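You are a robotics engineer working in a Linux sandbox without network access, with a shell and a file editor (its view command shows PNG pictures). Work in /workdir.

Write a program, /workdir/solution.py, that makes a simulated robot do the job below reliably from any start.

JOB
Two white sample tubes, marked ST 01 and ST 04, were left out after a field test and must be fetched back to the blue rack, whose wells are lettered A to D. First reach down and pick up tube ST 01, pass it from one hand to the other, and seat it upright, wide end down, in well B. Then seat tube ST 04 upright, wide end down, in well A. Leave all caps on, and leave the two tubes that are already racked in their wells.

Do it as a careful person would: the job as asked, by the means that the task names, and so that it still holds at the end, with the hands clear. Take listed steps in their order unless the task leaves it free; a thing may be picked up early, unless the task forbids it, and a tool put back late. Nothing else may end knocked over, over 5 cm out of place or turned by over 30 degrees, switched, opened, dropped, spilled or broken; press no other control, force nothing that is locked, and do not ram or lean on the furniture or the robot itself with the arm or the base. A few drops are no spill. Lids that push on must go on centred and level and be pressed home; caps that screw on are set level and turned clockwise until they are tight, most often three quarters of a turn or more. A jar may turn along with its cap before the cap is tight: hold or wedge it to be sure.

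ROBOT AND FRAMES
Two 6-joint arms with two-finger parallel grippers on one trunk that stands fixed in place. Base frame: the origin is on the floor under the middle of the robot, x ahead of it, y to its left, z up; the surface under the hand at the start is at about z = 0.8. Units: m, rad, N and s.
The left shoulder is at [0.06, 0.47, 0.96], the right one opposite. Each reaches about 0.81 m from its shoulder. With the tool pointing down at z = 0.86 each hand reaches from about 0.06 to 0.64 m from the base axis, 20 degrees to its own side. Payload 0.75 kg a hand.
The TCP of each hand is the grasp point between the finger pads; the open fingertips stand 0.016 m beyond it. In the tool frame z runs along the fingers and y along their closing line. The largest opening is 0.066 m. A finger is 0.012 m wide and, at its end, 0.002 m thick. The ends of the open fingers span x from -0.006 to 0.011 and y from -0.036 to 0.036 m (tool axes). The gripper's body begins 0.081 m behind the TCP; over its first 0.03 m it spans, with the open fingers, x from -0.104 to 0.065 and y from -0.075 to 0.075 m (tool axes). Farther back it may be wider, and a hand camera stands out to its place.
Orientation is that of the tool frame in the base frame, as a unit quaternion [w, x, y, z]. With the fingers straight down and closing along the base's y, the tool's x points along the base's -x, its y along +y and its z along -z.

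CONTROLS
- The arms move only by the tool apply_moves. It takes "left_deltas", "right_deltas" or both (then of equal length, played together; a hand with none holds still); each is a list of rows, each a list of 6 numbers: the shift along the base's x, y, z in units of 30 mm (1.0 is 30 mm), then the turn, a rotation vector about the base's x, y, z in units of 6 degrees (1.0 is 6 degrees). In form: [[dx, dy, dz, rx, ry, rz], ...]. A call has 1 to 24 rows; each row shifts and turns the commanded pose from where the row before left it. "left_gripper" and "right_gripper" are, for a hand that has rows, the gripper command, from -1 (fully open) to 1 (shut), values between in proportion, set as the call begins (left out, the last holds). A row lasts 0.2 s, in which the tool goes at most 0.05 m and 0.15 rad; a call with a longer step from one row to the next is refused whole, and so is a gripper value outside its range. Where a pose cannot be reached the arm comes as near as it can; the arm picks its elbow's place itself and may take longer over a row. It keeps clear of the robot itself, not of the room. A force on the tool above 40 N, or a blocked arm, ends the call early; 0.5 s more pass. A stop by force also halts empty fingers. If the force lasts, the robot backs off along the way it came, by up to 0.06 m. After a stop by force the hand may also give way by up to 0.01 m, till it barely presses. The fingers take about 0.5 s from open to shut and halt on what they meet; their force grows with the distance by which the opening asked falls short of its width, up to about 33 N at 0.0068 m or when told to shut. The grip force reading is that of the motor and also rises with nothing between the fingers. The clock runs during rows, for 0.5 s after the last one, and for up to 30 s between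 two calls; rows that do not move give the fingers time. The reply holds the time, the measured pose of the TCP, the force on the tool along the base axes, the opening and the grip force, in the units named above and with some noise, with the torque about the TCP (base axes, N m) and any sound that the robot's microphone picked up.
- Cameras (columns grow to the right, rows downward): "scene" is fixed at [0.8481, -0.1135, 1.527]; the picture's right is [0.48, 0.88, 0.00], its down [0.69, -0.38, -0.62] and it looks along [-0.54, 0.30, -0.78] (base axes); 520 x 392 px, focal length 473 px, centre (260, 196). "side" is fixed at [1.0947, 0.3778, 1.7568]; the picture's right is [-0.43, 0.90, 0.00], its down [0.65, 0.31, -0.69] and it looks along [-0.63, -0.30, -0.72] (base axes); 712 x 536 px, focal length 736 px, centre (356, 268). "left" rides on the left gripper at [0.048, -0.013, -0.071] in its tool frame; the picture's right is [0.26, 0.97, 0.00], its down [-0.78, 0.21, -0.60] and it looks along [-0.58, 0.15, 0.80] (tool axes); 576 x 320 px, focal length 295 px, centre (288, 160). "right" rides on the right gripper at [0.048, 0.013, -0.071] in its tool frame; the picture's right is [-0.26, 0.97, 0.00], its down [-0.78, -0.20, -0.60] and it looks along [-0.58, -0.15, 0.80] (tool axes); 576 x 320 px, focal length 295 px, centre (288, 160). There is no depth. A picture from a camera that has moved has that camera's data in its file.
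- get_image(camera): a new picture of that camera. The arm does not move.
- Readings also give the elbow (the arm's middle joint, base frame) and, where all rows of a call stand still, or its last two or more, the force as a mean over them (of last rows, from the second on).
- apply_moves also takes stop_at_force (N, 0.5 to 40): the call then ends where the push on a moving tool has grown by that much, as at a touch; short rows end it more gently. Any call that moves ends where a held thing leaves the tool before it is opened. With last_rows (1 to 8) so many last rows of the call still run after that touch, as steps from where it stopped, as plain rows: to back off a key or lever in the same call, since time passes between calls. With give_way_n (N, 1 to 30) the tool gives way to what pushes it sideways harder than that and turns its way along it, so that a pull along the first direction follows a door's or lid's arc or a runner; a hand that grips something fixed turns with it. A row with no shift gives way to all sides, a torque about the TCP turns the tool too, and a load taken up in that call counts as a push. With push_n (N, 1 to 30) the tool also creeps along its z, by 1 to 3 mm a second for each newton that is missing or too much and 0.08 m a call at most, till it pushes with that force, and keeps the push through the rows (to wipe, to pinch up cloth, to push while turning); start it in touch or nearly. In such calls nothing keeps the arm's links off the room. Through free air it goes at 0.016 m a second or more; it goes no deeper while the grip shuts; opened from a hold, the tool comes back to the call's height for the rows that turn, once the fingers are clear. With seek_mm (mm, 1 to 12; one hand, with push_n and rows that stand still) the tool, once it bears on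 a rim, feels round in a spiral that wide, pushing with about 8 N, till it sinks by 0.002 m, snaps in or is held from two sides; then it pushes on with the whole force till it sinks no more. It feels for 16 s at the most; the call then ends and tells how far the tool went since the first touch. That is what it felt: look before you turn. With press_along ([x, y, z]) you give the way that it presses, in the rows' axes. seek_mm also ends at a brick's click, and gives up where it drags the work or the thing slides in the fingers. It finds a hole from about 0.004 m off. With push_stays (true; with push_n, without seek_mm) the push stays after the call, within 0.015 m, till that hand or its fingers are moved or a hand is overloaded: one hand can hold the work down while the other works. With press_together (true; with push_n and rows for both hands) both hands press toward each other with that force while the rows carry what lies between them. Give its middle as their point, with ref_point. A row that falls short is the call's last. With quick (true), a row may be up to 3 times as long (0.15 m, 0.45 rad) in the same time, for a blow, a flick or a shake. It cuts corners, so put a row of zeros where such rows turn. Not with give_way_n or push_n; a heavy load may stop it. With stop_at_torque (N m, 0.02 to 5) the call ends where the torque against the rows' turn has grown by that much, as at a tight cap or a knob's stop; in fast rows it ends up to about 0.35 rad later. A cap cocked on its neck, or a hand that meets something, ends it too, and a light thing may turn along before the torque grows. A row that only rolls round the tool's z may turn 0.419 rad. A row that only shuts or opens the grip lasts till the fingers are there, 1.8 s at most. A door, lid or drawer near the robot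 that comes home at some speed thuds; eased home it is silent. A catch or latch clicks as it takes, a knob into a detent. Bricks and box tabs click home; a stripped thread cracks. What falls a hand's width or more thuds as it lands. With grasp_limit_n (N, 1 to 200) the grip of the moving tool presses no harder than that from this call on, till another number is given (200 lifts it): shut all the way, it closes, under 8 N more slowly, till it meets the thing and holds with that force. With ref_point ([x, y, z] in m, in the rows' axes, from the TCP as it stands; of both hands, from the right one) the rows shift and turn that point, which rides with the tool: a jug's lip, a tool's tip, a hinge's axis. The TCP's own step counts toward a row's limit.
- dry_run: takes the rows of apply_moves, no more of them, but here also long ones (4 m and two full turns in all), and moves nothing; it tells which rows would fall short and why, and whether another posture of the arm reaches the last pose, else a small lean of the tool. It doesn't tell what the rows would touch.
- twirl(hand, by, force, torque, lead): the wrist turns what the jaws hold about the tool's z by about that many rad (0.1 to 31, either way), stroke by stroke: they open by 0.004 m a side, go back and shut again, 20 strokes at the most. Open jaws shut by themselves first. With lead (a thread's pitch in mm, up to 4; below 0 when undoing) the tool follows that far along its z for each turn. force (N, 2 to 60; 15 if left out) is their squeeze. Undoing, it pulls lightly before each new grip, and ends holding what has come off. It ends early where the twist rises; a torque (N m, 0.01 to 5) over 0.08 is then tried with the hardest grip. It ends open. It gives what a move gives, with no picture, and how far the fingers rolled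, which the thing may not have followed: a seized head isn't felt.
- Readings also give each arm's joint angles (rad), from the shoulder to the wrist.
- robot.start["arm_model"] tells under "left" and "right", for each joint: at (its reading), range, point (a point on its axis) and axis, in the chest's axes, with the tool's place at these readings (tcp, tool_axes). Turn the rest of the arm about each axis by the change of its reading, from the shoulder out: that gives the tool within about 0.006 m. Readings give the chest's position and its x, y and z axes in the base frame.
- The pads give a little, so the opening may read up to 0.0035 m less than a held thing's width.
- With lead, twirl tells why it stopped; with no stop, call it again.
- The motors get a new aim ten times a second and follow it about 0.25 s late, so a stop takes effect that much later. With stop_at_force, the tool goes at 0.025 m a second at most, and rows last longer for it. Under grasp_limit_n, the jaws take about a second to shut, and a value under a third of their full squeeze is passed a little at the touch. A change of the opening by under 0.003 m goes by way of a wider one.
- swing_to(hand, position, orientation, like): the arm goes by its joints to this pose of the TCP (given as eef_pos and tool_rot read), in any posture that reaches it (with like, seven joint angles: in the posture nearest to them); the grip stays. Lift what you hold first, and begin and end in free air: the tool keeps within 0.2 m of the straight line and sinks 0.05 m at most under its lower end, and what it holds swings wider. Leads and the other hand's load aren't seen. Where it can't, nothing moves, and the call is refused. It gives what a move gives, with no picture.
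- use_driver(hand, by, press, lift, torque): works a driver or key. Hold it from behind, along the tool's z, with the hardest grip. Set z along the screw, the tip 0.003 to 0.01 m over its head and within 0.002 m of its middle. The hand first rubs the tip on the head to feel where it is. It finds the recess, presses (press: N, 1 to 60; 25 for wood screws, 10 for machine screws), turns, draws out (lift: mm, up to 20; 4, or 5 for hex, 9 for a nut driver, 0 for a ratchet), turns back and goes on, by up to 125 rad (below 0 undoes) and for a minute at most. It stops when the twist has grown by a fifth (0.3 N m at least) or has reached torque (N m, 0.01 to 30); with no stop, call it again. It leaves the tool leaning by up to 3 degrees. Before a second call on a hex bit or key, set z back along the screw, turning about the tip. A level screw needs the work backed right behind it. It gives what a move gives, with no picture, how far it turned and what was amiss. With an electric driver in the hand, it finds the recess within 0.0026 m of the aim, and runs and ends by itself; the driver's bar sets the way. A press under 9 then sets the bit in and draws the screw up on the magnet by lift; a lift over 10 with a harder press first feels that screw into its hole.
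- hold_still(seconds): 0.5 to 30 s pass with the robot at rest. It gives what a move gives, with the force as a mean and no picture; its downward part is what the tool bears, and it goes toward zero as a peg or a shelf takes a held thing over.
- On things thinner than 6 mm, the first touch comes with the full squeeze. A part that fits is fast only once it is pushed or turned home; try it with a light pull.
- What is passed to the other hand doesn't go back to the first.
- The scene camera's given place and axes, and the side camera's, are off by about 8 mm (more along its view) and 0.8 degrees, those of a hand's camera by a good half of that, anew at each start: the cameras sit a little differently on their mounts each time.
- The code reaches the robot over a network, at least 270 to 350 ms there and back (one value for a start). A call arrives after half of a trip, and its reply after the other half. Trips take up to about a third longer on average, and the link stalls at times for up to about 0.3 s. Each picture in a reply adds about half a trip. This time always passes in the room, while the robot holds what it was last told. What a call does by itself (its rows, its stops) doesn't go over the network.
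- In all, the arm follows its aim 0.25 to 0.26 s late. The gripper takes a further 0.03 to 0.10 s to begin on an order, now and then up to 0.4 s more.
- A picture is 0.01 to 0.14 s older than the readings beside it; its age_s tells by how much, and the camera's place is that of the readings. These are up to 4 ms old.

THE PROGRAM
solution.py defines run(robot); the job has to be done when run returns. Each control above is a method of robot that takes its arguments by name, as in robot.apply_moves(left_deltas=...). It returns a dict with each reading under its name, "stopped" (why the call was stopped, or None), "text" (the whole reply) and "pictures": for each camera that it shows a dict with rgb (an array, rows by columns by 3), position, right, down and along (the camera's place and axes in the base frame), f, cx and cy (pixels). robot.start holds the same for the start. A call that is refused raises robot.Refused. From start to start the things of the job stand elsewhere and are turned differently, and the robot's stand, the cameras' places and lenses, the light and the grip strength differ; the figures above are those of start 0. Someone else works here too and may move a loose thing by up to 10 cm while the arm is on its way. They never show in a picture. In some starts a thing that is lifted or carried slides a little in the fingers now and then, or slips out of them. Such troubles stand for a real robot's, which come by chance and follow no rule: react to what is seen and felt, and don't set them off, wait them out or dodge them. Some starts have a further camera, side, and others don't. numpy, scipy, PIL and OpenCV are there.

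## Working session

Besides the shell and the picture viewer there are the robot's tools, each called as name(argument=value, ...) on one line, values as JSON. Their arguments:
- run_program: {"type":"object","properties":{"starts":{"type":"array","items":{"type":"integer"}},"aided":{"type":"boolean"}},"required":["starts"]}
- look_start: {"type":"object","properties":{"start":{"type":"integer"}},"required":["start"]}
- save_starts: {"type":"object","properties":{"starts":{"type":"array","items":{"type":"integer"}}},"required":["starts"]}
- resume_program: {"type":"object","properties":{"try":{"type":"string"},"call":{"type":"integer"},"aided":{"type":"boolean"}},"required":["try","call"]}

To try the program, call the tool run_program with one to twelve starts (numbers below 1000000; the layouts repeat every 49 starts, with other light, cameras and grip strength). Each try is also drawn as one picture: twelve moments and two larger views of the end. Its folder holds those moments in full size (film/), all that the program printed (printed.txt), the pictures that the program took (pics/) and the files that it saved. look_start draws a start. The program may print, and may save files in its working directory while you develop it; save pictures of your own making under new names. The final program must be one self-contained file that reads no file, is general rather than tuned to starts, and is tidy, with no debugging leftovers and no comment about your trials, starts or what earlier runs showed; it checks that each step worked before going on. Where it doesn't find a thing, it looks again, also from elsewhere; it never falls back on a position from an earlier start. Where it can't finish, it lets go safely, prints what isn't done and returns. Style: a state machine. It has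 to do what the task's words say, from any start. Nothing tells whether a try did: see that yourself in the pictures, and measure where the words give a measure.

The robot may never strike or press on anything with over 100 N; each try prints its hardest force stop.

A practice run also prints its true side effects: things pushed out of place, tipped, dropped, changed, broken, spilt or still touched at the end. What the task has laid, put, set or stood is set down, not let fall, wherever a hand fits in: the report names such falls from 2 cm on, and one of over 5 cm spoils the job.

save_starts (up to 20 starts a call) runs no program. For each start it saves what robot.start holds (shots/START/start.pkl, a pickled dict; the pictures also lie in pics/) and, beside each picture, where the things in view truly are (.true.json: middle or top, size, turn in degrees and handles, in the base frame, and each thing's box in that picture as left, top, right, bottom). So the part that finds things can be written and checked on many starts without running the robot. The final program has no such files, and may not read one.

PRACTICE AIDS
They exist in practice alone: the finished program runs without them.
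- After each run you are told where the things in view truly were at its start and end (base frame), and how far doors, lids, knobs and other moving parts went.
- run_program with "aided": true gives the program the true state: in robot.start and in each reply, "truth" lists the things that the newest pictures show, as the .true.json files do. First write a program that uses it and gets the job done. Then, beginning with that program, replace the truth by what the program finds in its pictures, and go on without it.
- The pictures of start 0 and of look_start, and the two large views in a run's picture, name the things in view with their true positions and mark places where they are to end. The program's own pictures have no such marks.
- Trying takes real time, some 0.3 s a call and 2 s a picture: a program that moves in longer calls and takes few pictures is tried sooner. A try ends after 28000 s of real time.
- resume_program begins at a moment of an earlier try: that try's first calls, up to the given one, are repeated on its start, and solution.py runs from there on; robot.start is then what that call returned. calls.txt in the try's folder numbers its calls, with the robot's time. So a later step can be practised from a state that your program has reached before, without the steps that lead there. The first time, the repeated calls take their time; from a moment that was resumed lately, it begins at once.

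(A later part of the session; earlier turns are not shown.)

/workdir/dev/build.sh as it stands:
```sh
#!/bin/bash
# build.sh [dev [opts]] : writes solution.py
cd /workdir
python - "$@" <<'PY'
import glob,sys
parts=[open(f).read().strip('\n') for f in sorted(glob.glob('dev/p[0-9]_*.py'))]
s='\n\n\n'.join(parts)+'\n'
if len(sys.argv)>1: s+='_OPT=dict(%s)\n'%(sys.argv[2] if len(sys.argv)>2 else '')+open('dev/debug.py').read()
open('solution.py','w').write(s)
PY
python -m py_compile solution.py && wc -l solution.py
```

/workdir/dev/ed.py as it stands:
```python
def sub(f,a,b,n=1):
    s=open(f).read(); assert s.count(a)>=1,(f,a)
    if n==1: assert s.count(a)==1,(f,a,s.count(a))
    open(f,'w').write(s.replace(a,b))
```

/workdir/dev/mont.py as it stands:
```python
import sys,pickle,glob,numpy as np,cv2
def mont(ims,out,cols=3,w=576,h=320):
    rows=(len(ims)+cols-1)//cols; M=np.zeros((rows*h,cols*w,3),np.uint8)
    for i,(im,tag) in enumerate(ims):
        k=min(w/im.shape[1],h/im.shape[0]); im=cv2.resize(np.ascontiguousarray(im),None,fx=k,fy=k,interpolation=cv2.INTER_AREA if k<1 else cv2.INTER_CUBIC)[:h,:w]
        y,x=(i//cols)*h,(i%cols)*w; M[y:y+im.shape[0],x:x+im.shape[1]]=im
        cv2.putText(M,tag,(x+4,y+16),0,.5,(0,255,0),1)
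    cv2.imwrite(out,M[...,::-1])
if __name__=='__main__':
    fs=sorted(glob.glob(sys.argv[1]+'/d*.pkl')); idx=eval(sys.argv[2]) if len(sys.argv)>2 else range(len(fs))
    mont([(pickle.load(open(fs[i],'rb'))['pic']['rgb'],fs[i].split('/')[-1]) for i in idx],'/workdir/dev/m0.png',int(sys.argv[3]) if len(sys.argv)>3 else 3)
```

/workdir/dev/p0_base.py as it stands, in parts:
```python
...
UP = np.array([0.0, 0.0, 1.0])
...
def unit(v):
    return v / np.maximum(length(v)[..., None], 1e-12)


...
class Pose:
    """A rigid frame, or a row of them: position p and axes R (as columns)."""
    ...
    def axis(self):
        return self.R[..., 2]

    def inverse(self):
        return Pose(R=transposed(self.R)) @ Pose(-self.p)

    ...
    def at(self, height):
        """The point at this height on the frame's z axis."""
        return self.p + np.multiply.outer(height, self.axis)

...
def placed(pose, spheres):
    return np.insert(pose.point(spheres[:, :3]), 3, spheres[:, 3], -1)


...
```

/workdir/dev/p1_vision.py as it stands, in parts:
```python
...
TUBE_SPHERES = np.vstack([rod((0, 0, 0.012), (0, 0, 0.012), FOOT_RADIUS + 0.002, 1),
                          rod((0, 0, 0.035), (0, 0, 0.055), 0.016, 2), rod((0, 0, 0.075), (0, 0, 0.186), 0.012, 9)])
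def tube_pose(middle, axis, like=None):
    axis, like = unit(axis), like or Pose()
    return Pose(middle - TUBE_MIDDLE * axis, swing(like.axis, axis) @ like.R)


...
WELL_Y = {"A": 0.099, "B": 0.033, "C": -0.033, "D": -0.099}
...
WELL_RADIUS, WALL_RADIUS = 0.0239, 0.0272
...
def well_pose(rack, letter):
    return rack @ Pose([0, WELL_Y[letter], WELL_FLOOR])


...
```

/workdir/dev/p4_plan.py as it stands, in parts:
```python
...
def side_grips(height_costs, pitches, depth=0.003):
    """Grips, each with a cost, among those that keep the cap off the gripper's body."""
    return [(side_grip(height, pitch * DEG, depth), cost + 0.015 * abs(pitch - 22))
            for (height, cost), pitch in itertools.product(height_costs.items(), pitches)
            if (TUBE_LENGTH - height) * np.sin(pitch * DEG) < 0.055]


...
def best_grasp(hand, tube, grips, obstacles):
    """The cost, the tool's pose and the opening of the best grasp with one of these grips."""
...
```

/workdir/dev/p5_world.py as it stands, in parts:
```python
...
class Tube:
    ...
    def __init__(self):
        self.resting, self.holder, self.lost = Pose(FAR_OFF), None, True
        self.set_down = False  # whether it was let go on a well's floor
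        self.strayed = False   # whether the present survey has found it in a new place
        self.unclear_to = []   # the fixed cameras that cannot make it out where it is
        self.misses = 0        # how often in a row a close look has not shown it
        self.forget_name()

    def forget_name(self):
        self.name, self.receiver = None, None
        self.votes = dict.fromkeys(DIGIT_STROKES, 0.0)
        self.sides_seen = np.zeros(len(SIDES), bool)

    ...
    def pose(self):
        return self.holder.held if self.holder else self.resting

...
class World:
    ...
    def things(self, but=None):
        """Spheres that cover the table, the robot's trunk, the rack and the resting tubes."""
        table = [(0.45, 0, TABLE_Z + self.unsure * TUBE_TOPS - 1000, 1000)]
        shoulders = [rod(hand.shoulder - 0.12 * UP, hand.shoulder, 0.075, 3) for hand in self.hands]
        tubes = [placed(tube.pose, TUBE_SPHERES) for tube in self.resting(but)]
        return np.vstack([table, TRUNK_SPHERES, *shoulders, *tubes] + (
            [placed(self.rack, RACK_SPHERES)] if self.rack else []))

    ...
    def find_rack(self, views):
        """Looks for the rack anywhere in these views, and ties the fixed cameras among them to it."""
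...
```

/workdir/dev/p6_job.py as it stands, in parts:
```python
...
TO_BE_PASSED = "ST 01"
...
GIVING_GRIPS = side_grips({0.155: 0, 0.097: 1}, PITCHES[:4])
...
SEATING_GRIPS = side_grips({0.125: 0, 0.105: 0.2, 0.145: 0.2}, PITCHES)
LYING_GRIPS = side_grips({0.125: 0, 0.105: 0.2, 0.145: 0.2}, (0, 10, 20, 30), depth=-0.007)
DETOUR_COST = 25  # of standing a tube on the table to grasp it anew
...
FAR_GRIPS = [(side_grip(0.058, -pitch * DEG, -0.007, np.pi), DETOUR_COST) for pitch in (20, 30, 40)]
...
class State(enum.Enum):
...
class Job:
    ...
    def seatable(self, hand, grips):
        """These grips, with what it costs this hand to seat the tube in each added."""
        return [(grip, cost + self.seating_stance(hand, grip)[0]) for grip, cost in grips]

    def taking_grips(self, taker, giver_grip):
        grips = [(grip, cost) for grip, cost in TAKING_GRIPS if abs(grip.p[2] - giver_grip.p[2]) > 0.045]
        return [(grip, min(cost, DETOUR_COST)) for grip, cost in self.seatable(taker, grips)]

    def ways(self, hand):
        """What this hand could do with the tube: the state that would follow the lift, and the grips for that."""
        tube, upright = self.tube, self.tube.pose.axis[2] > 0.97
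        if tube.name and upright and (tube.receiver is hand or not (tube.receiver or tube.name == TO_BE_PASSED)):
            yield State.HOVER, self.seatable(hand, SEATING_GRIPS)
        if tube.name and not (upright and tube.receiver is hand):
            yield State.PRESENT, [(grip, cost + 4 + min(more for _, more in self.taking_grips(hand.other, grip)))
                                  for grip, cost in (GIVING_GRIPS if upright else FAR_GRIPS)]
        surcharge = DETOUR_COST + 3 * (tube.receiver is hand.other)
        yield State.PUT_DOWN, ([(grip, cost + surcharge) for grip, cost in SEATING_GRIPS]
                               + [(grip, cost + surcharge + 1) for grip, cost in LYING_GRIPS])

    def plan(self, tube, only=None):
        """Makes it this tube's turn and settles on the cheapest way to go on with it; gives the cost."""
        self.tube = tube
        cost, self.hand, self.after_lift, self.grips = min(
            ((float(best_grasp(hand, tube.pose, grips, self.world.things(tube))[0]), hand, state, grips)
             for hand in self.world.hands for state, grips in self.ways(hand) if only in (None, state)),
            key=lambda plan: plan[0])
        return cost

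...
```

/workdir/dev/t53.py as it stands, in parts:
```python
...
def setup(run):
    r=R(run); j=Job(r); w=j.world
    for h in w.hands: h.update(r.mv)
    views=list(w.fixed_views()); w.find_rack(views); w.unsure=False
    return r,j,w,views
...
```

```bash
cd /workdir/dev; cat p3_arm.py
```

```text
# ------------------------------------------------------------------------- arms

UPPER_ARM, CROOK = np.hypot(0.3, 0.06), np.arctan2(0.06, 0.3)
FOREARM, HAND_LENGTH = 0.3, 0.1997
LEVEL_TOOL = about(1, np.pi / 2)  # fingers along the base's x, camera underneath
JOINT_WEIGHTS = np.array([0.5, 0.45, 0.35, 0.12, 0.2, 0.08])
SHOULDER = np.eye(6)[1]
LEAD_LIMITS = np.array([[-0.7, -3.8, -1.8, -3, -3, -3], [0.7, 0.5, 1.2, 3, 3, 3]]) * DEG  # of aim over reading
FLAW_DOUBT = np.diag(np.r_[np.array([1.0, 0.4, 0.5, 2.1, 1.9, 2.0]) * DEG, 0.009, 0.009, 0.006] ** 2)
EASY_STRETCH = 0.555  # from shoulder to wrist; in a straighter arm, friction reads as a great force on the tool
MOST_ERROR = 0.085, 16 * DEG  # of the tool's readings, as the fixed cameras' frame has it
FULL_OPENING, NARROW_OPENING, HOLDING_OPENING, LEAST_HOLD = 0.066, 0.046, 0.014, 0.007
FINGER_SPHERES = np.array([
    (0.004, 0.001, 0.011, 0.005), (0.003, 0.003, 0.001, 0.008), (-0.003, 0.006, -0.013, 0.008),
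    (0.010, 0.006, -0.013, 0.008), (-0.005, 0.008, -0.028, 0.011), (0.012, 0.008, -0.028, 0.011),
    (-0.009, 0.012, -0.046, 0.014), (0.015, 0.012, -0.046, 0.014), (0.003, 0.014, -0.068, 0.022)])
PALM_SPHERES = np.vstack(
    [rod((x, -0.06, -0.098), (x, 0.06, -0.098), 0.021, 6) for x in (-0.008, 0.02, 0.048)]
    + [rod((-0.083, 0, -0.105), (-0.035, 0, -0.105), 0.031, 3), rod((0, 0, -0.13), (0, 0, -0.2), 0.042, 3)])


class Arm:
    """The kinematics of one arm; joint positions come singly or in rows."""

    def __init__(self, name, start):
        model = start["arm_model"][name]
        side = 1 if name == "right" else -1
        self.signs = np.array([side, 1, 1, side, 1, side])
        self.stated_shoulder = np.add(start["chest position"], model["point"][1])
        self.limits = np.delete(model["range"], 2, 0).T + [[0.1], [-0.1]]
        self.flaws = np.zeros(9)  # how far the six joints and the shoulder's place are off their readings

    @property
    def shoulder(self):
        return self.stated_shoulder + self.flaws[6:]

    def links(self, joints):
        """The elbow's place and the tool's pose."""
        waist, shoulder, elbow, twist, bend, roll = ((joints + self.flaws[:6]) * self.signs).T
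        plane = about(2, waist)
        corner = self.shoulder + UPPER_ARM * (plane @ about(1, shoulder + CROOK))[..., 2]
        forearm = plane @ about(1, shoulder + elbow - np.pi / 2)
        axes = forearm @ about(0, twist) @ about(1, bend) @ about(0, roll) @ LEVEL_TOOL
        return corner, Pose(corner + FOREARM * forearm[..., 0] + HAND_LENGTH * axes[..., 2], axes)

    def tool_at(self, joints):
        return self.links(joints)[1]

    def stretch(self, tools):
        return length(tools.at(-HAND_LENGTH) - self.shoulder)

    def overstretch(self, tools):
        return np.maximum(self.stretch(tools) - EASY_STRETCH, 0)

    def span(self, a, b):
        """How far the tool goes and turns at most on the way between two joint positions."""
        tools = self.tool_at(np.linspace(a, b, 11))
        return 10 * length(tools[:-1].step_to(tools[1:]).reshape(-1, 2, 3)).max(0)

    def solve(self, tools, near=np.zeros(6)):
        """Joint positions for a row of tool poses, the wrist nearest to near; NaN where out of reach."""
        wrist, stretch = tools.at(-HAND_LENGTH) - self.shoulder, self.stretch(tools)
        reachable = (stretch > 0.15) & (stretch < UPPER_ARM + FOREARM - 0.004)
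        stretch = np.where(reachable, stretch, FOREARM)
        waist, rise = np.arctan2(wrist[:, 1], wrist[:, 0]), np.arctan2(wrist[:, 2], length(wrist[:, :2]))
        spread = UPPER_ARM ** 2 - FOREARM ** 2
        shoulder = np.pi / 2 - rise - np.arccos((stretch ** 2 + spread) / (2 * UPPER_ARM * stretch)) - CROOK
        slope = np.arccos((stretch ** 2 - spread) / (2 * FOREARM * stretch)) - rise
        rest = transposed(about(2, waist) @ about(1, slope)) @ tools.R @ LEVEL_TOOL.T
        options = self.signs * np.array([np.column_stack([
            waist, shoulder, slope + np.pi / 2 - shoulder, np.arctan2(s * rest[:, 1, 0], -s * rest[:, 2, 0]),
            s * np.arccos(np.clip(rest[:, 0, 0], -1, 1)), np.arctan2(s * rest[:, 0, 1], s * rest[:, 0, 2])])
            for s in (1, -1)]) - self.flaws[:6]
        allowed = reachable & ((options > self.limits[0]) & (options < self.limits[1])).all(2)
        best = np.where(allowed, np.abs(options - near)[..., 3:] @ [1, 0, 0.5], np.inf).argmin(0)
        return np.where(allowed.any(0)[:, None], options[best, np.arange(len(best))], np.nan)

    def refine(self, joints, goal, free_axis):
        """Joint positions near these that give the tool this pose. Where a straight wrist
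        would have to spin round for it, the turn about the free axis is let go."""
        weights = np.eye(6)
        weights[3:, 3:] = 0.15 * (np.eye(3) - 0.9 * np.outer(free_axis, free_axis))
        start, damping = joints, 0.003 ** 2
        for _ in range(4):
            tool = self.tool_at(joints)
            slopes = weights @ tool.step_to(self.tool_at(joints + 1e-5 * np.eye(6))).T / 1e-5
            step = np.linalg.solve(slopes.T @ slopes + damping * np.eye(6),
                                   slopes.T @ weights @ tool.step_to(goal) + damping * (start - joints))
            joints = np.clip(joints + step * min(1, 0.4 / (np.abs(step).max() + 1e-9)), *self.limits)
        return joints

    def straight_path(self, joints, step, free_axis, pace):
        """Joint positions that take the tool through this shift and turn, about a pace apart."""
        start, path = self.tool_at(joints), [joints]
        count = int(max(length(step[:3]) / pace, length(step[3:]) / 0.05)) + 1
        for part in np.arange(1, count + 1) / count:
            path.append(self.refine(path[-1], start.nudged(part * step, start.p), free_axis))


class Hand(Arm):
    """An arm as it truly is, with its gripper and camera: what is known of it, and how to move it."""

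    def __init__(self, robot, name):
        super().__init__(name, robot.start)
        self.robot, self.name, self.other = robot, name, None
        self.motors = Arm(name, robot.start)  # the arm as its motors tell it
        self.doubt = FLAW_DOUBT
        self.misfit = Pose()  # what the flaws leave unexplained in the present posture
        self.load = None      # the pose of a held tube in the tool frame
        self.shunned = np.zeros((0, 6))
        self.asked_opening = FULL_OPENING
        self.update(robot.start)
        self.aim, self.aim_known = self.joints, False  # the joint positions that are commanded
        self.mount = self.stated_mount = self.read.inverse() @ View(robot.start["pictures"][name]).camera
        self.mount_support = 0
        self.open_view = self.view(robot.start["pictures"][name])

    def update(self, reply):
        w, x, y, z = reply[self.name + "_tool_rot"]
        self.read = Pose(reply[self.name + "_eef_pos"], Rotation.from_quat([x, y, z, w]).as_matrix())
        self.joints = np.delete(reply[self.name + "_joint angles"], 2)
        self.opening = reply[self.name + "_width"]

    @property
    def tool(self):
        return self.read @ self.motors.tool_at(self.joints).inverse() @ self.tool_at(self.joints) @ self.misfit

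    @property
    def held(self):
        return self.tool @ self.load

    def correct(self, seen, known, marks):
        """Learns the arm's flaws from a thing that its camera shows in one pose and that is known
        to be in another; marks are points of the thing."""
        in_tool, self.misfit = self.tool.inverse() @ seen, Pose()
        local = in_tool.point(marks)
        moves = self.tool_at(self.joints + 1e-5 * np.eye(6)).point(local) - self.tool_at(self.joints).point(local)
        slopes = np.hstack([moves.reshape(6, -1).T / 1e-5, np.tile(np.eye(3), (len(marks), 1))])
        gain = np.linalg.solve(slopes @ self.doubt @ slopes.T + 0.003 ** 2 * np.eye(marks.size), slopes @ self.doubt).T
        self.flaws = self.flaws + gain @ (known.point(marks) - self.tool.point(local)).ravel()
        self.doubt = self.doubt - gain @ slopes @ self.doubt + 0.01 * FLAW_DOUBT
        self.misfit = self.tool.inverse() @ lining_up(self.tool @ in_tool, known) @ self.tool
        if (length(self.read.step_to(self.tool).reshape(2, 3)) > MOST_ERROR).any():
            self.flaws, self.misfit = np.zeros(9), Pose()
            raise Setback(f"what is seen does not square with the {self.name} arm's readings")

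    def note_load(self, seen):
        """Learns from where the held tube is seen: how it has slid or turned in the fingers, if
        that is marked, and for the rest the arm's flaws."""
        in_tool = self.tool.inverse() @ seen
        axis = unit(in_tool.axis * [1, 0, 1])
        before, now = self.load.inverse().p[2], in_tool.inverse().p[2]
        if abs(now - before) > 0.015 or angle_between(axis, self.load.axis) > 7 * DEG:
            self.load = Pose(self.load.at(before) - now * axis, swing(self.load.axis, axis) @ self.load.R)
        self.correct(self.held, seen, TUBE_MARKS)

    def shun(self, joints):
        """Notes that something did not work in these joint positions."""
        self.shunned = np.vstack([self.shunned, np.nan_to_num(joints)])

    def dislike(self, joints):
        """For rows of joint positions: a cost for being like those that are shunned."""
        return 1.5 * np.exp(-(cdist(joints * JOINT_WEIGHTS, self.shunned * JOINT_WEIGHTS) / 0.08) ** 2).sum(1)

    def view(self, picture):
        """A picture of the hand's camera, placed by where it shows the fingers, and these masked."""
        view = View(picture, self)
        self.read = view.camera @ self.stated_mount.inverse()
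        if self.mount_support < 0.85 and self.opening > FULL_OPENING - 0.003:
            fit = fit_fingers(view, self.read, self.opening)
            if fit.support > max(self.mount_support, 0.5):
                self.mount, self.mount_support = fit.pose.inverse() @ view.camera, fit.support
        view.camera = self.tool @ self.mount
        for side in (-1, 1):
            view.hide(self.tool.point(finger_corners(side, self.opening)), 3)
        return view

    # The room that the arm takes up.

    def spheres(self, joints, opening=None, loaded=True):
        finger = FINGER_SPHERES + [0, (opening or self.opening) / 2, 0, 0]
        parts = [finger, finger * [1, -1, 1, 1], PALM_SPHERES]
        if self.load and loaded:
            parts.append(placed(self.load, TUBE_SPHERES))
        elbow, tool = self.links(joints)
        forearm = rod(tool.at(-HAND_LENGTH), elbow, 0.04, 8)[..., 1:, :]
        return np.concatenate([placed(tool, np.vstack(parts)), forearm], -2)

    def upper_arm(self):
        """Spheres that cover the upper arm and the elbow, as they stand now."""
        crook, elbow = self.links(self.joints - np.outer([CROOK, 0], SHOULDER))[0]
        return np.vstack([rod(self.shoulder, crook, 0.035, 10), rod(crook, elbow, 0.055, 2)])

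    def lowest(self, joints):
        """How high above the table the hand, or its tube, is at its lowest in these joint positions."""
        spheres = self.spheres(joints)
        return (spheres[..., 2] - spheres[..., 3]).min() - TABLE_Z

    def gaps(self, joints, obstacles, opening=None, loaded=True):
        """For rows of joint positions: the gap to each of the obstacles."""
        spheres = self.spheres(joints, opening, loaded)
        gaps = cdist(spheres.reshape(-1, 4)[:, :3], obstacles[:, :3]).reshape(*spheres.shape[:2], -1)
        return (gaps - spheres[..., 3:]).min(1) - obstacles[:, 3]

    def clearance(self, joints, obstacles):
        return self.gaps(joints, obstacles).min(1)

    def route(self, goal, obstacles):
        """Corners of a path in joint space from here to the goal that keeps clear, or None."""
        ends = np.array([self.joints, goal])
        tools, end_gaps = self.tool_at(ends), self.clearance(ends, obstacles)
        if end_gaps[1] < 0:
            return None

        def is_clear(a, b, margin):
            path = np.linspace(a, b, int(np.abs(b - a) @ JOINT_WEIGHTS / 0.025) + 3)
            needed = end_gaps - 0.003 + 0.25 * cdist(self.tool_at(path).p, tools.p)
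            return (self.clearance(path, obstacles) > np.minimum(needed.min(1), margin)).all()

        def ways_out(i, margin):
            count = 60
            shifts = (np.outer(RANDOM.uniform(0, 0.25, count), UP) + RANDOM.normal(size=(count, 3)) * [0.04, 0.04, 0]
                      - np.outer(RANDOM.uniform(0, 0.1, count), tools[i].axis))
            stops = tools[i].shifted(shifts)
            corners = self.solve(stops[self.overstretch(stops) < self.overstretch(tools[i]) + 0.012], ends[i])
            return np.array([ends[i]] + [c for c in corners if np.isfinite(c[0]) and is_clear(ends[i], c, margin)])

        for margin in (0.05, 0.035, 0.02):
            if is_clear(*ends, margin):
                return ends
            firsts, lasts = ways_out(0, margin), ways_out(1, margin)
            firsts_w, lasts_w, ends_w = (joints * JOINT_WEIGHTS for joints in (firsts, lasts, ends))
            lengths = cdist(firsts_w, ends_w[:1]) + cdist(firsts_w, lasts_w) + cdist(ends_w[1:], lasts_w)
            order = np.argsort(lengths, axis=None)
            for i, j in zip(*np.unravel_index(np.r_[order[:60], order[60::8]], lengths.shape)):
                if is_clear(firsts[i], lasts[j], margin):
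                    return np.array([ends[0], firsts[i], lasts[j], goal])[[True, i > 0, j > 0, True]]
        return None

    # Moving.

    def take_reply(self, reply, aim):
        """Takes in the readings after a move to this aim; tells whether the move was followed to its end."""
        for hand in (self, self.other):
            hand.update(reply)
        followed = not reply["stopped"] and "out of reach" not in reply["text"]
        self.aim, self.aim_known = (aim, self.aim_known) if followed else (self.joints, False)
        for hand in (self, self.other):
            if hand.load and hand.opening < LEAST_HOLD:
                hand.load = None
                raise Setback(f"the tube has left the {hand.name} hand")
        if reply["stopped"]:
            raise Setback(f"the {self.name} arm was stopped: {reply['stopped']}")
        return followed

    def command(self, rows, aim, **options):
        deltas = {self.name + "_deltas": np.round(rows, 4).tolist()}
        return self.take_reply(self.robot.apply_moves(**deltas, **options), aim)

    def play(self, aims):
        """Aims at these joint positions in turn, and comes to rest."""
        aims = np.vstack([self.aim, aims, aims[-1]])
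        tools = self.motors.tool_at(aims)
        steps = tools[:-1].step_to(tools[1:]) / np.repeat([0.03, 6 * DEG], 3)
        counts = (length(steps.reshape(-1, 2, 3)).max(1) / 1.35).astype(int) + 1
        rows, turns = (np.repeat(moves / counts[:, None], counts, 0) for moves in (steps, np.diff(aims, axis=0)))
        for part in np.array_split(range(len(rows)), -(-len(rows) // 24)):
            if not self.command(rows[part], self.aim + turns[part].sum(0)):
                return

    def shoulder_lead(self, joints, change):
        """By how much the shoulder's aim must lead for it to turn this way against its friction."""
        reach = length((self.tool_at(joints).p - self.shoulder)[:2])
        return -0.35 * DEG if change > 0 else -4.4 * DEG * reach

    def travel(self, goal):
        """Goes evenly to these joint positions: by rows where the wrist stays bent, else by swings."""
        aim = goal + SHOULDER * self.shoulder_lead(goal, goal[1] - self.joints[1])
        self.misfit = Pose()
        if self.aim_known and min(self.aim[4] * np.sign(aim[4]), abs(aim[4])) > 20 * DEG:
            self.ease(aim)
        else:
            start = self.joints + np.clip(self.aim - self.joints, *LEAD_LIMITS)
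            for joints in np.linspace(start, aim, int(self.span(start, aim)[0] / 0.15) + 2)[1:]:
                self.swing(joints)
        if length(self.tool.p - self.tool_at(goal).p) > 0.035:
            self.aim_known = False
            raise Setback(f"the {self.name} arm did not arrive")

    def ease(self, aim):
        shift, angle = self.span(self.aim, aim)
        count = max(shift / (0.018 if self.load else 0.028), angle / 0.1, np.abs(aim - self.aim).max() / 0.12)
        evenly = np.linspace(0, 1, int(1.2 * count) + 2)[1:]
        self.play(self.aim + np.outer(0.7 * evenly + 0.15 * (1 - np.cos(np.pi * evenly)), aim - self.aim))

    def swing(self, aim):
        tool = self.motors.tool_at(aim)
        x, y, z, w = Rotation.from_matrix(tool.R).as_quat().tolist()
        try:
            reply = self.robot.swing_to(hand=self.name, position=tool.p.tolist(), orientation=[w, x, y, z],
                                        like=np.insert(aim, 2, 0).tolist())
        except self.robot.Refused:
            self.ease(aim)
        else:
            self.aim_known = True
            self.take_reply(reply, aim)

    def glide(self, goal, free_axis=UP, pace=0.01, across=0.004, along=0.004, deeper=0, attempts=6):
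        """Goes straight to a tool pose, till the tool, or the foot of its tube, is within these
        misses across and along the free axis, or so much deeper. It never pushes hard."""
        marks = np.array([self.load.p, self.load.at(0.08)] if self.load else [(0, 0, 0), (0.08, 0, 0)])
        for attempt in range(attempts):
            step = self.tool.step_to(goal)
            misses = goal.point(marks) - self.tool.point(marks)
            level = -along < step[:3] @ free_axis < along + deeper
            if level and (length(np.cross(misses, free_axis)) < [across, across + 0.0012]).all():
                return
            if attempt:
                step[3:] -= (step[3:] @ free_axis) * free_axis
                step[:3] -= level * (step[:3] @ free_axis) * free_axis
            path = self.straight_path(self.joints, step, free_axis, pace)
            lead, change = self.aim - self.joints, path[-1, 1] - path[0, 1]
            if abs(change) > 0.2 * DEG:
                wanted = self.shoulder_lead(path[0], change)
                lead[1] = max(lead[1], wanted) if change > 0 else min(lead[1], wanted)
            self.play(path + np.clip(lead, *LEAD_LIMITS * (1 if self.aim_known else 2)))
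        if length(self.tool.p - goal.p) > 0.015:
            raise Setback(f"the {self.name} hand did not get to its place")

    def touch_down(self):
        """Sinks step by step until the held tube bears on something."""
        for _ in range(40):
            before = self.tool
            self.glide(before.shifted(-0.008 * UP), pace=0.004, along=0.003, attempts=2)
            if before.p[2] - self.tool.p[2] < 0.004:
                return

    def relax(self):
        """Aims at where the arm is, so that it does not spring away when it lets go."""
        lead = (self.shoulder_lead(self.joints, 1) + self.shoulder_lead(self.joints, -1)) / 2
        self.play((self.joints + SHOULDER * lead)[None])

    def open(self, opening=FULL_OPENING):
        self.load = None
        if opening != self.asked_opening:
            self.asked_opening = opening
            self.command(np.zeros((3, 6)), self.aim, **{self.name + "_gripper": 1 - 2 * opening / FULL_OPENING})

    def close(self):
        """Shuts the fingers. Tells whether they have met something as thick as a tube, and opens them again if not."""
        before, self.asked_opening = self.asked_opening, 0
        self.command(np.zeros((5, 6)), self.aim, **{self.name + "_gripper": 1.0})
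        if LEAST_HOLD < self.opening < 0.032:
            return True
        self.open(before)
        return False
```

```bash
cd /workdir/dev; python - <<'EOF'
from ed import sub
sub('p6_job.py','''        tube, upright = self.tube, self.tube.pose.axis[2] > 0.97
        if tube.name and upright and (tube.receiver is hand or not (tube.receiver or tube.name == TO_BE_PASSED)):
            yield State.HOVER, self.seatable(hand, SEATING_GRIPS)
        if tube.name and not (upright and tube.receiver is hand):
            yield State.PRESENT, [(grip, cost + 4 + min(more for _, more in self.taking_grips(hand.other, grip)))
                                  for grip, cost in (GIVING_GRIPS if upright else FAR_GRIPS)]
        surcharge = DETOUR_COST + 3 * (tube.receiver is hand.other)
        yield State.PUT_DOWN, ([(grip, cost + surcharge) for grip, cost in SEATING_GRIPS]
                               + [(grip, cost + surcharge + 1) for grip, cost in LYING_GRIPS])
''','''        tube, upright = self.tube, self.tube.pose.axis[2] > 0.97
        if tube.name and upright and (tube.receiver or tube.name != TO_BE_PASSED):
            yield State.HOVER, self.seatable(hand, SEATING_GRIPS)
        if tube.name and not tube.receiver:
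            yield State.PRESENT, [(grip, cost + 4 + min(more for _, more in self.taking_grips(hand.other, grip)))
                                  for grip, cost in (GIVING_GRIPS if upright else FAR_GRIPS)]
        yield State.PUT_DOWN, [(grip, cost + DETOUR_COST) for grip, cost in SEATING_GRIPS + LYING_GRIPS]
''')
sub('p6_job.py','''LYING_GRIPS = side_grips({0.125: 0, 0.105: 0.2, 0.145: 0.2}''','''LYING_GRIPS = side_grips({0.125: 1, 0.105: 1.2, 0.145: 1.2}''')
sub('p6_job.py','''        """Makes it this tube's turn and settles on the cheapest way to go on with it; gives the cost."""
        self.tube = tube
''','''        """Makes it this tube's turn and settles on the cheapest way to go on with it; gives the cost.
        A tube that has been passed stays with the hand that received it."""
        self.tube, hands = tube, [tube.receiver] if tube.receiver else self.world.hands
''')
sub('p6_job.py','''             for hand in self.world.hands for state, grips in self.ways(hand) if only in (None, state)),''','''             for hand in hands for state, grips in self.ways(hand) if only in (None, state)),''')
sub('p5_world.py','''        self.set_down = False  # whether it was let go on a well's floor
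''','''        self.receiver = None   # the hand that it has been passed to
        self.set_down = False  # whether it was let go on a well's floor
''')
sub('p5_world.py','''        self.name, self.receiver = None, None
''','''        self.name = None
''')
EOF
./build.sh; cat t54.py; cat rep.py | head -30
```

```text
2080 solution.py
import lib
from t53 import *
from multiprocessing import Pool
r,j,w,views=setup('/workdir/runs/042_start20')
w.tubes[0].resting=well_pose(w.rack,'B'); w.tubes[0].lost=False; t=w.tubes[1]; t.name='ST 04'; t.lost=False
g=np.random.default_rng(1); P=[]
while len(P)<160:
    a=g.uniform(0,7); m=well_pose(w.rack,'A').p+[*g.normal(0,.075,2),.008]+np.array([0,.02,0]); ax=unit(np.array([np.cos(a),np.sin(a),-.05]))
    p=tube_pose(m+.03*ax,ax); x,y,z,rad=placed(w.rack.inverse()@p,TUBE_SPHERES).T
    if (np.min([np.hypot(x,y-wy) for wy in WELL_Y.values()],0)>WALL_RADIUS+rad-.002).all(): P.append(p)
P.append(tube_pose(np.array([0.471, 0.071, 0.819])+.125*np.array([0.89, -0.45, -0.04]),np.array([0.89, -0.45, -0.04])))
G={(h,p,ro):side_grip(h,p*DEG,-.007,ro*np.pi) for h in (.058,.09,.105,.125,.145,.16) for p in (-40,-20,0,20,40) for ro in (0,1)}
OLD=lib.RACK_SPHERES
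NEW=np.array([(x,y+dy,.021,.023) for y in WELL_Y.values() for x,dy,_ in .011*SIDES[::6]])
def f(p):
    t.resting=p; out={}
    for nm,S in (('old',OLD),('new',NEW)):
        lib.RACK_SPHERES=S; ob=w.things(t)
        out[nm]=j.plan(t)
        for k,gr in G.items():
            for op in (.046,.036):
                out[nm,k,op]=min(best_stance(h,p,gr,ob,op)[0] for h in w.hands)
    return out
if __name__=='__main__':
    R=Pool(4).map(f,P); pickle.dump((R,[(p.p,p.axis) for p in P]),open('t54.pkl','wb'))
    for nm in ('old','new'):
        print(nm,'now',np.mean([np.isfinite(o[nm]) for o in R]),R[-1][nm])
        for op in (.046,.036):
            ok=np.array([np.isfinite(o[nm]) for o in R])
            for _ in range(5):
                k=max(G,key=lambda k:(ok|np.array([np.isfinite(o[nm,k,op]) for o in R])).sum()); ok=ok|np.array([np.isfinite(o[nm,k,op]) for o in R]); print('  ',op,k,round(ok.mean(),2),ok[-1])
from lib import *
def replies(run):
    f=open(run+'/replies.pkl','rb'); out=[]
    while True:
        try: out.append(pickle.load(f))
        except EOFError: return out
def trk(run,k):
    d=pickle.load(open(f'{run}/trk{k:03d}.pkl','rb')); vs=[]
    for im,p,R,f,c in d['views']:
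        v=View.__new__(View); v.image=im.astype(np.float32); v.camera=Pose(p,R); v.f=f; v.centre=c; vs.append(v)
    return vs,Pose(*d['expected']),d['got'] and Pose(*d['got']),d
if __name__=='__main__':
    run=sys.argv[1]; ims=[]
    for k in eval(sys.argv[2]):
        vs,e,g,d=trk(run,k)
        for v in vs: ims.append((draw(v,[tube_edges(g or e,v)],2,int(sys.argv[4]) if len(sys.argv)>4 else None),f'{k} {"got" if g else "EXP"}'))
    c=int(sys.argv[3]) if len(sys.argv)>3 else 3
    mont(ims,'/workdir/dev/m0.png',c,1500//c,int(1500//c*(.56 if len(sys.argv)<5 else 1.2)))
```

```bash
cd /workdir/runs; ls 047_start32 | grep -v trk; for d in 0[234]*_start*; do [ -f $d/log.txt ] || continue; s=$(awk '/== (LIFT|LET_GO)/ && ($7=="01" || $6=="None"){printf "%s:%s ", substr($4,1,3), substr($5,1,1)}' $d/log.txt); n=$(echo $s | wc -w); [ $n -gt 2 ] && echo "$d $s"; done
```

```text
calls.txt
film
film.png
log.txt
pics
printed.txt
replies.pkl
solution.py
022_start11 LIF:r LET:l LIF:l LET:r 
022_start12 LIF:r LET:l LIF:l LET:r 
023_start20 LIF:l LIF:l LET:r 
023_start22 LIF:l LIF:l LET:r 
026_start14 LIF:l LET:r LIF:r LIF:r 
026_start27 LIF:l LET:r LIF:l LIF:r 
026_start3 LIF:l LET:r LIF:r 
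027_start22 LIF:l LIF:l LET:r 
027_start30 LIF:l LIF:l LET:r 
027_start41 LIF:l LIF:l LET:r 
028_start14 LIF:l LIF:l LET:r 
028_start20 LIF:l LIF:l LIF:l LET:r 
028_start33 LIF:l LIF:l LIF:r LET:l 
028_start4 LIF:l LIF:l LIF:r LET:l 
029_start14 LIF:l LIF:l LET:r 
031_start14 LIF:l LIF:l LIF:l LET:r 
031_start4 LIF:l LIF:l LET:r 
032_start14 LIF:l LIF:l LET:r 
032_start4 LIF:l LIF:l LET:r 
039_start733001 LIF:l LIF:r LET:l 
041_start22 LIF:l LIF:r LET:l 
041_start30 LIF:l LIF:l LIF:l LET:r 
041_start38 LIF:l LIF:l LIF:r LET:l LIF:r LIF:l 
041_start45 LIF:l LIF:r LET:l 
042_start16 LIF:l LIF:l LIF:l LIF:l LET:r 
042_start33 LIF:l LIF:r LET:l 
042_start41 LIF:l LET:r LIF:r LIF:r LIF:r 
042_start5 LIF:l LIF:r LET:l 
042_start9 LIF:l LET:r LIF:l LIF:r 
043_start20 LIF:l LIF:l LIF:l LIF:l LIF:l LIF:l LET:r 
046_start12 LIF:l LIF:l LET:r 
046_start18 LIF:l LIF:r LET:l 
046_start28 LIF:l LIF:l LIF:r LET:l 
046_start4 LIF:l LIF:r LIF:r LET:l 
046_start44 LIF:l LIF:l LIF:r LIF:r LIF:r LET:l 
047_start24 LIF:l LIF:r LIF:r LET:l LIF:l 
047_start32 LIF:l LET:r LIF:r LIF:r LIF:r LET:l 
047_start4 LIF:l LET:r LIF:r LIF:r LIF:r 
047_start8 LIF:l LIF:l LIF:r LIF:r LIF:r LET:l 
```

```bash
cd /workdir/dev; cat > t55.py <<'EOF'
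import lib
from t53 import *
from multiprocessing import Pool
r,j,w,views=setup('/workdir/runs/047_start32')
w.tubes[0].resting=Pose([0.422,0.086,.8]); w.tubes[0].lost=False; w.tubes[0].name='ST 04'
t=w.tubes[1]; t.name='ST 01'; t.lost=False; t.receiver=h=w.hands[1]
def f(p):
    t.resting=p; j.tube=t
    return j.plan(t), float(best_grasp(h,p,FAR_GRIPS,w.things(t))[0])
if __name__=='__main__':
    ax=unit(np.array([.97,-.17,-.15])); p=tube_pose(np.array([.469,-.067,.862])+.125*ax,ax); print(p.p,f(p),w.rack.p)
    g=np.random.default_rng(1); P=[]
    while len(P)<200:
        a=g.uniform(0,7); s=g.uniform(); m=np.array([.36,0,.819])*(1-s)+s*(well_pose(w.rack,'B').p+.011*UP)+[*g.normal(0,.08,2),0]; ax=unit(np.array([np.cos(a),np.sin(a),-.05]))
        p=tube_pose(m+.03*ax,ax); x,y,z,rad=placed(w.rack.inverse()@p,TUBE_SPHERES).T
        if (np.min([np.hypot(x,y-wy) for wy in WELL_Y.values()],0)>WALL_RADIUS+rad-.002).all() and cdist(placed(p,TUBE_SPHERES)[:,:2],[[.422,.086]]).min()>.035: P.append(p)
    R=np.array(Pool(4).map(f,P)); print(np.isfinite(R).mean(0),np.isfinite(R).any(1).mean())
    for p,o in zip(P,R):
        if not np.isfinite(o[0]): print(np.round(p.at(.095),2),np.round(p.axis,1),np.round(o,1))
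EOF
time python t55.py
```

```text
Traceback (most recent call last):
  File "/workdir/dev/t55.py", line 11, in <module>
    ax=unit(np.array([.97,-.17,-.15])); p=tube_pose(np.array([.469,-.067,.862])+.125*ax,ax); print(p.p,f(p),w.rack.p)
                                                                                                            ^^^^^^^^
AttributeError: 'NoneType' object has no attribute 'p'

real	0m2.908s
user	0m2.506s
sys	0m0.240s
```

```bash
cd /workdir/dev; python - <<'EOF'
from ed import sub
sub('t55.py',"w.tubes[0].resting=Pose","w.find_rack(list(w.fixed.values()))\nw.tubes[0].resting=Pose")
EOF
time python t55.py
```

```text
[ 0.469 -0.067  0.862] (inf, 36.61953356477637) [ 0.5320495  -0.11568615  0.8       ]
[0.705 0.66 ] 0.845
[0.52 0.09 0.82] [ 0.4  0.9 -0. ] [inf inf]
[ 0.66 -0.01  0.82] [-0.3 -0.9 -0. ] [inf inf]
[0.46 0.   0.82] [ 0.2  1.  -0. ] [ inf 28.8]
[0.57 0.08 0.82] [-0.9  0.4 -0. ] [inf inf]
[ 0.49 -0.    0.82] [ 0.6  0.8 -0. ] [ inf 29.8]
[0.61 0.11 0.82] [ 0.7 -0.7 -0. ] [inf inf]
[0.32 0.17 0.82] [ 0.8  0.5 -0. ] [ inf 28.8]
[0.43 0.03 0.82] [ 0.9  0.3 -0. ] [ inf 28.4]
[0.34 0.03 0.82] [ 0.4  0.9 -0. ] [ inf 27.3]
[0.51 0.08 0.82] [ 0.3  0.9 -0. ] [ inf 33.1]
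[0.53 0.03 0.82] [ 1.   0.2 -0. ] [inf inf]
[0.47 0.04 0.82] [-1.   0.1 -0. ] [inf inf]
[0.46 0.03 0.82] [ 0.1  1.  -0. ] [ inf 29.1]
[0.48 0.03 0.82] [ 0.7  0.8 -0. ] [ inf 30.1]
[0.56 0.11 0.82] [ 0.5  0.9 -0. ] [inf inf]
[ 0.62 -0.05  0.82] [-0.3  1.  -0. ] [inf inf]
[ 0.66 -0.05  0.82] [-0.6  0.8 -0. ] [inf inf]
[0.29 0.15 0.82] [-0.6  0.8 -0. ] [ inf 29.2]
[ 0.6  -0.09  0.82] [ 0.1 -1.  -0. ] [inf inf]
[0.51 0.02 0.82] [ 0.8  0.6 -0. ] [inf inf]
[0.44 0.01 0.82] [ 0.9  0.5 -0. ] [ inf 27.3]
[0.45 0.12 0.82] [ 0.7 -0.7 -0. ] [inf inf]
[ 0.18 -0.06  0.82] [-0.8  0.6 -0. ] [inf inf]
[ 0.67 -0.04  0.82] [-0.7 -0.7 -0. ] [inf inf]
[0.47 0.01 0.82] [ 0.2  1.  -0. ] [ inf 30.3]
[ 0.49 -0.2   0.82] [-0.1  1.  -0. ] [inf inf]
[ 0.13 -0.19  0.82] [ 0.7 -0.7 -0. ] [ inf 30.5]
[0.47 0.02 0.82] [ 0.3  1.  -0. ] [ inf 30.4]
[0.44 0.04 0.82] [ 1.   0.2 -0. ] [inf 31.]
[ 0.5  -0.26  0.82] [-0.3  1.  -0. ] [ inf 27.5]
[0.5  0.06 0.82] [ 0.9  0.5 -0. ] [ inf 32.5]
[0.52 0.04 0.82] [-0.6 -0.8 -0. ] [inf inf]
[ 0.67 -0.13  0.82] [ 1.   0.2 -0. ] [inf inf]
[ 0.2  -0.17  0.82] [-1.   0.1 -0. ] [ inf 27.5]
[0.34 0.14 0.82] [ 0.5  0.9 -0. ] [ inf 27.8]
[0.33 0.16 0.82] [ 0.9  0.4 -0. ] [ inf 28.9]
[0.41 0.04 0.82] [ 1.   0.1 -0. ] [ inf 28.2]
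[ 0.64 -0.17  0.82] [-0.8  0.6 -0. ] [inf inf]
[0.42 0.   0.82] [ 0.8  0.6 -0. ] [ inf 27.2]
[0.43 0.04 0.82] [ 1.   0.1 -0. ] [ inf 29.7]
[0.44 0.02 0.82] [ 0.6  0.8 -0. ] [ inf 27.6]
[ 0.61 -0.04  0.82] [ 0.1 -1.  -0. ] [inf inf]
[0.66 0.01 0.82] [-1.   0.3 -0. ] [inf inf]
[0.41 0.02 0.82] [ 1.   0.3 -0. ] [ inf 27.3]
[0.42 0.02 0.82] [ 0.5  0.9 -0. ] [ inf 27.2]
[ 0.62 -0.15  0.82] [-0.2 -1.  -0. ] [inf inf]
[0.71 0.06 0.82] [ 0.1 -1.  -0. ] [inf inf]
[0.5  0.13 0.82] [-0.9  0.5 -0. ] [inf inf]
[0.6  0.03 0.82] [ 1.  -0.3 -0. ] [inf inf]
[ 0.18 -0.02  0.82] [-0.9 -0.5 -0. ] [inf inf]
[ 0.18 -0.09  0.82] [-0.8  0.7 -0. ] [inf inf]
[ 0.62 -0.02  0.82] [-0.8  0.6 -0. ] [inf inf]
[0.36 0.25 0.82] [ 0.4 -0.9 -0. ] [inf inf]
[0.5  0.02 0.82] [ 0.4  0.9 -0. ] [inf inf]
[0.48 0.03 0.82] [ 0.8  0.6 -0. ] [ inf 29.2]
[0.41 0.15 0.82] [ 0.9  0.5 -0. ] [ inf 33.4]
[0.45 0.01 0.82] [ 1.   0.2 -0. ] [ inf 28.3]
[0.6  0.1  0.82] [ 0.8 -0.6 -0. ] [inf inf]
[0.54 0.09 0.82] [-0.5 -0.9 -0. ] [inf inf]
real	0m34.558s
user	1m4.444s
sys	0m0.271s
```

```bash
cd /workdir/dev; sed -n 1,60p p1_vision.py | grep -n "TUBE\|RADIUS" ; grep -n "^TUBE_\|^PROFILE\|^FOOT\|^def tube_pose" -A3 p1_vision.py | head -50; grep -n "def fallen_tubes" -A32 p1_vision.py; cat fake.py | head -80
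```

```text
241:TUBE_LENGTH = 0.195
242:FOOT_RADIUS = 0.0205
243-SHAFT_RADIUS = 0.0095
244-CAP_RADIUS = 0.011
245:TUBE_MIDDLE, TUBE_BANDS = 0.125, (0.076, 0.17)
246-# Height and radius of the places by which a tube is known.
247:TUBE_SPOTS = np.array([
248-    (0.058, 0.0145), (0.081, 0.0100),                                       # collar, brown band
249-    (0.096, 0.0095), (0.111, 0.0095), (0.126, 0.0095), (0.141, 0.0095), (0.156, 0.0095),  # shaft
250-    (0.168, 0.0090), (0.187, 0.0110)])                                      # dark band, cap
251:TUBE_MARKS = np.outer([0.06, 0.18], UP)
252:TUBE_SPHERES = np.vstack([rod((0, 0, 0.012), (0, 0, 0.012), FOOT_RADIUS + 0.002, 1),
253-                          rod((0, 0, 0.035), (0, 0, 0.055), 0.016, 2), rod((0, 0, 0.075), (0, 0, 0.186), 0.012, 9)])
254-
255-
256:def tube_pose(middle, axis, like=None):
257-    axis, like = unit(axis), like or Pose()
258-    return Pose(middle - TUBE_MIDDLE * axis, swing(like.axis, axis) @ like.R)
259-
360:def fallen_tubes(view):
361-    """The fits of the tubes that a view shows lying or leaning, sought round what may be their bands."""
362-    spots, count, fits = band_spots(view, 60), 80000, []
363-    for leaning in (False, True):
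364-        rises = RANDOM.uniform(-15, 80, count) * DEG if leaning else np.full(count, -3 * DEG)
365-        axes = (about(2, RANDOM.uniform(-np.pi, np.pi, count)) @ about(1, -rises))[..., 0]
366-        bands = RANDOM.choice(TUBE_BANDS, count)
367-        heights = np.maximum(FOOT_RADIUS * np.cos(rises) + bands * np.sin(rises), 0.011)
368-        heights += TABLE_Z + leaning * RANDOM.uniform(0, WELL_RIM, count)
369-        rays = RANDOM.choice(spots, count) + RANDOM.normal(0, 0.004, (count, 3)) - view.camera.p
370-        places = view.camera.p + rays * ((heights - view.camera.p[2]) / rays[:, 2])[:, None]
371-        slack = slack_of(0.02, 5 * DEG) if leaning else slack_of((0.01, 0.01, 0.008 if view.hand else 0.002), 2 * DEG)
372-        for fit in search_tubes(view, places + (TUBE_MIDDLE - bands[:, None]) * axes, axes, slack, 4):
373-            fit.merit -= 0.2 * leaning
374-            fits.append(fit)
375-    return fits
376-
377-
378-def track_tube(views, expected, shift, tilt):
379-    """The tube within about this shift and tilt of where it is expected, or None."""
380-    slack = slack_of(shift, tilt)
381-    draws = RANDOM.normal(size=(8000, 6)) * 1.2
382-    middles = expected.at(TUBE_MIDDLE) + draws[:, :3] * shift
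383-    axes = unit(expected.axis + draws[:, 3:] * tilt)
384-    scores = np.mean([tube_likeness(view, middles, axes) for view in views], 0) - 0.005 * (draws ** 2).sum(1)
385-    fits = [fit_tube(views, expected.at(TUBE_MIDDLE), expected.axis, slack, expected)]
386-    for _ in range(3):
387-        i = np.argmax(scores)
388-        fits.append(fit_tube(views, middles[i], axes[i], slack, expected))
389-        scores[length(middles - middles[i]) < np.max(shift) / 2] = -9
390-
391-    def surprise(pose):
392-        return (length((pose.at(TUBE_MIDDLE) - expected.at(TUBE_MIDDLE)) / shift) ** 2
# kinematic stand-in: no pictures, perfect perception; checks planning
import os; os.environ['OMP_NUM_THREADS']='1'; os.environ['OPENBLAS_NUM_THREADS']='1'
from lib import *
class Fake:
    class Refused(Exception): pass
    def __init__(s,n):
        s.start=start(n); s.arm={h:Arm(h,s.start) for h in('left','right')}; s.q={h:np.delete(s.start[h+'_joint angles'],2) for h in s.arm}; s.w={h:.066 for h in s.arm}; s.rows=0; s.maxdq=0
    def swing_to(s,hand,position,orientation,like):
        s.q[hand]=np.delete(like,2); s.rows+=8; return s.apply_moves()
    def apply_moves(s,**kw):
        r={'stopped':None,'text':''}
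        for h,a in s.arm.items():
            if h+'_gripper' in kw: s.w[h]=max(.014,(1-kw[h+'_gripper'])*.033)
            t=a.tool_at(s.q[h])
            for row in kw.get(h+'_deltas',[]):
                st=np.array(row)*np.repeat([.03,6*DEG],3); assert length(st[:3])<.05 and length(st[3:])<.15,st
                t=t.nudged(st,t.p); q=a.solve(Pose(t.p[None],t.R),s.q[h])[0]; s.rows+=1
                if not np.isfinite(q).all(): q=a.refine(s.q[h],t,UP)
                s.maxdq=max(s.maxdq,np.abs(q-s.q[h]).max()); s.q[h]=q
            t=a.tool_at(s.q[h]); x,y,z,w=Rotation.from_matrix(t.R).as_quat()
            r.update({h+'_eef_pos':t.p,h+'_tool_rot':[w,x,y,z],h+'_joint angles':np.insert(s.q[h],2,0),h+'_width':s.w[h]})
        return r
class FV:
    camera=Pose()
    def look(s,p): return None,np.ones(len(p),bool)
def lying(x,y,yaw): return tube_pose(np.array([x,y,TABLE_Z+.014]),np.array([np.cos(yaw),np.sin(yaw),-.052]))
def trial(n,change=None,fail=()):
    Hand.shoulder_lead=lambda *a:0
    Hand.touch_down=lambda h: h.glide(h.tool.shifted((TABLE_Z-h.held.p[2])*UP))
    f=Fake(n); j=Job(f); w=j.world; w.rack,loose=truth(n); fail=list(fail)
    for t,(p,_),nm in zip(w.tubes,loose,ORDERS): t.resting=Pose(p); t.name=nm; t.lost=False
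    note=change(w) if change else ''
    for t,l in zip(w.racked,'CD'): t.resting=well_pose(w.rack,l); t.lost=False
    out=[]; cnt=[0]; w.unsure=False
    def watch(): cnt[0]+=1
    w.survey=lambda:None; w.watch=watch; w.hand_view=w.glance=lambda h:FV(); w.check_grip=w.has_slid=lambda t:None
    def sight(v,t,s,_):
        if s==.003 and fail and fail[0]=='grasp'+'H'*bool(t.holder): fail.pop(0); raise Setback('test')
        return True
    def meas(t,o,s,_):
        if fail and fail[0]=='in' and t.holder and t.pose.p[2]<.83: fail.pop(0); raise Setback('test')
        return t.pose
    w.tie_to_rack=lambda *a:99; near=[9,9]; up=Hand.update; ap=f.apply_moves
    def ap2(**kw):
        q0=dict(f.q); r=ap(**kw); f.minel=min(f.minel,*(q[2]/DEG for q in f.q.values()))
        for h in w.hands:
            if h.name+'_deltas' in kw:
                for t in w.resting(j.tube):
                    k=int(bool(w.well_holding(t.pose))); near[k]=min(near[k],h.clearance(np.linspace(q0[h.name],f.q[h.name],6),placed(t.pose,TUBE_SPHERES)).min())
        if not (j.tube and j.tube.holder and f.state in('grasp','let_go')):
            for u in np.linspace(0,1,5):
                a,b=(h.spheres(q0[h.name]+u*(f.q[h.name]-q0[h.name])) for h in w.hands); g=(cdist(a[:,:3],b[:,:3])-a[:,3:]-b[:,3]).min()
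                if g<f.arms[0]: f.arms=g,f.state
        return r
    f.arms=9,''; f.state=''
    def mk(nm):
        g=getattr(j,nm)
        def k(): f.state=nm; return g()
        setattr(j,nm,k)
    [mk(s.name.lower()) for s in State if s is not State.DONE]
    f.apply_moves=ap2; f.minel=180
    w.sight=sight; w.measure_at_rack=meas
    g=j.grasp
    def grasp():
        r=g(); h=j.hand; s=squared(h.load.inverse()); out.append('%s h%.0f p%.0f q3 %.0f q4 %.0f c%.0f z%.2f'%(h.name[0],s.p[2]*1000,np.arcsin(-s.R[2,2])/DEG,*(h.joints[3:5]/DEG),1000*h.gaps(h.joints[None],w.obstacles(h,j.tube),None,False).min(),h.tool.p[2])); return r
    j.grasp=grasp; rl=j.release
    def release():
        h=j.tube.holder; o=h.other; e=(o.tool@o.mount).p-j.well.p
        out.append('S q3 %.0f q4 %.0f c%.0f st%.2f obs az%.0f el%.0f d%.2f'%(*(h.joints[3:5]/DEG),1000*h.gaps(h.joints[None],w.things(),.04,False).min(),h.stretch(h.tool),np.arctan2(e[1],e[0])/DEG,np.arcsin(unit(e)[2])/DEG,length(e))); return rl()
    j.release=release
    import io; buf=io.StringIO(); T=time.time()
    with contextlib.redirect_stdout(buf): j.run()
    L=buf.getvalue().strip().split('\n'); L=[l for l in dict.fromkeys(L) if not l.startswith('Both') and not l.endswith('test')]
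    print(n,note,'arms %.0f %s'%(f.arms[0]*1000,f.arms[1]),'el%.0f'%f.minel,'%.0fs rows %d w%d dq %.2f fs%d near %.0f %.0f'%(time.time()-T,f.rows,cnt[0],f.maxdq,j.fresh_starts,near[0]*1000,near[1]*1000),' | '.join(out),L or '',flush=True)
if __name__=='__main__':
    for n in eval(sys.argv[1]): trial(n)
```

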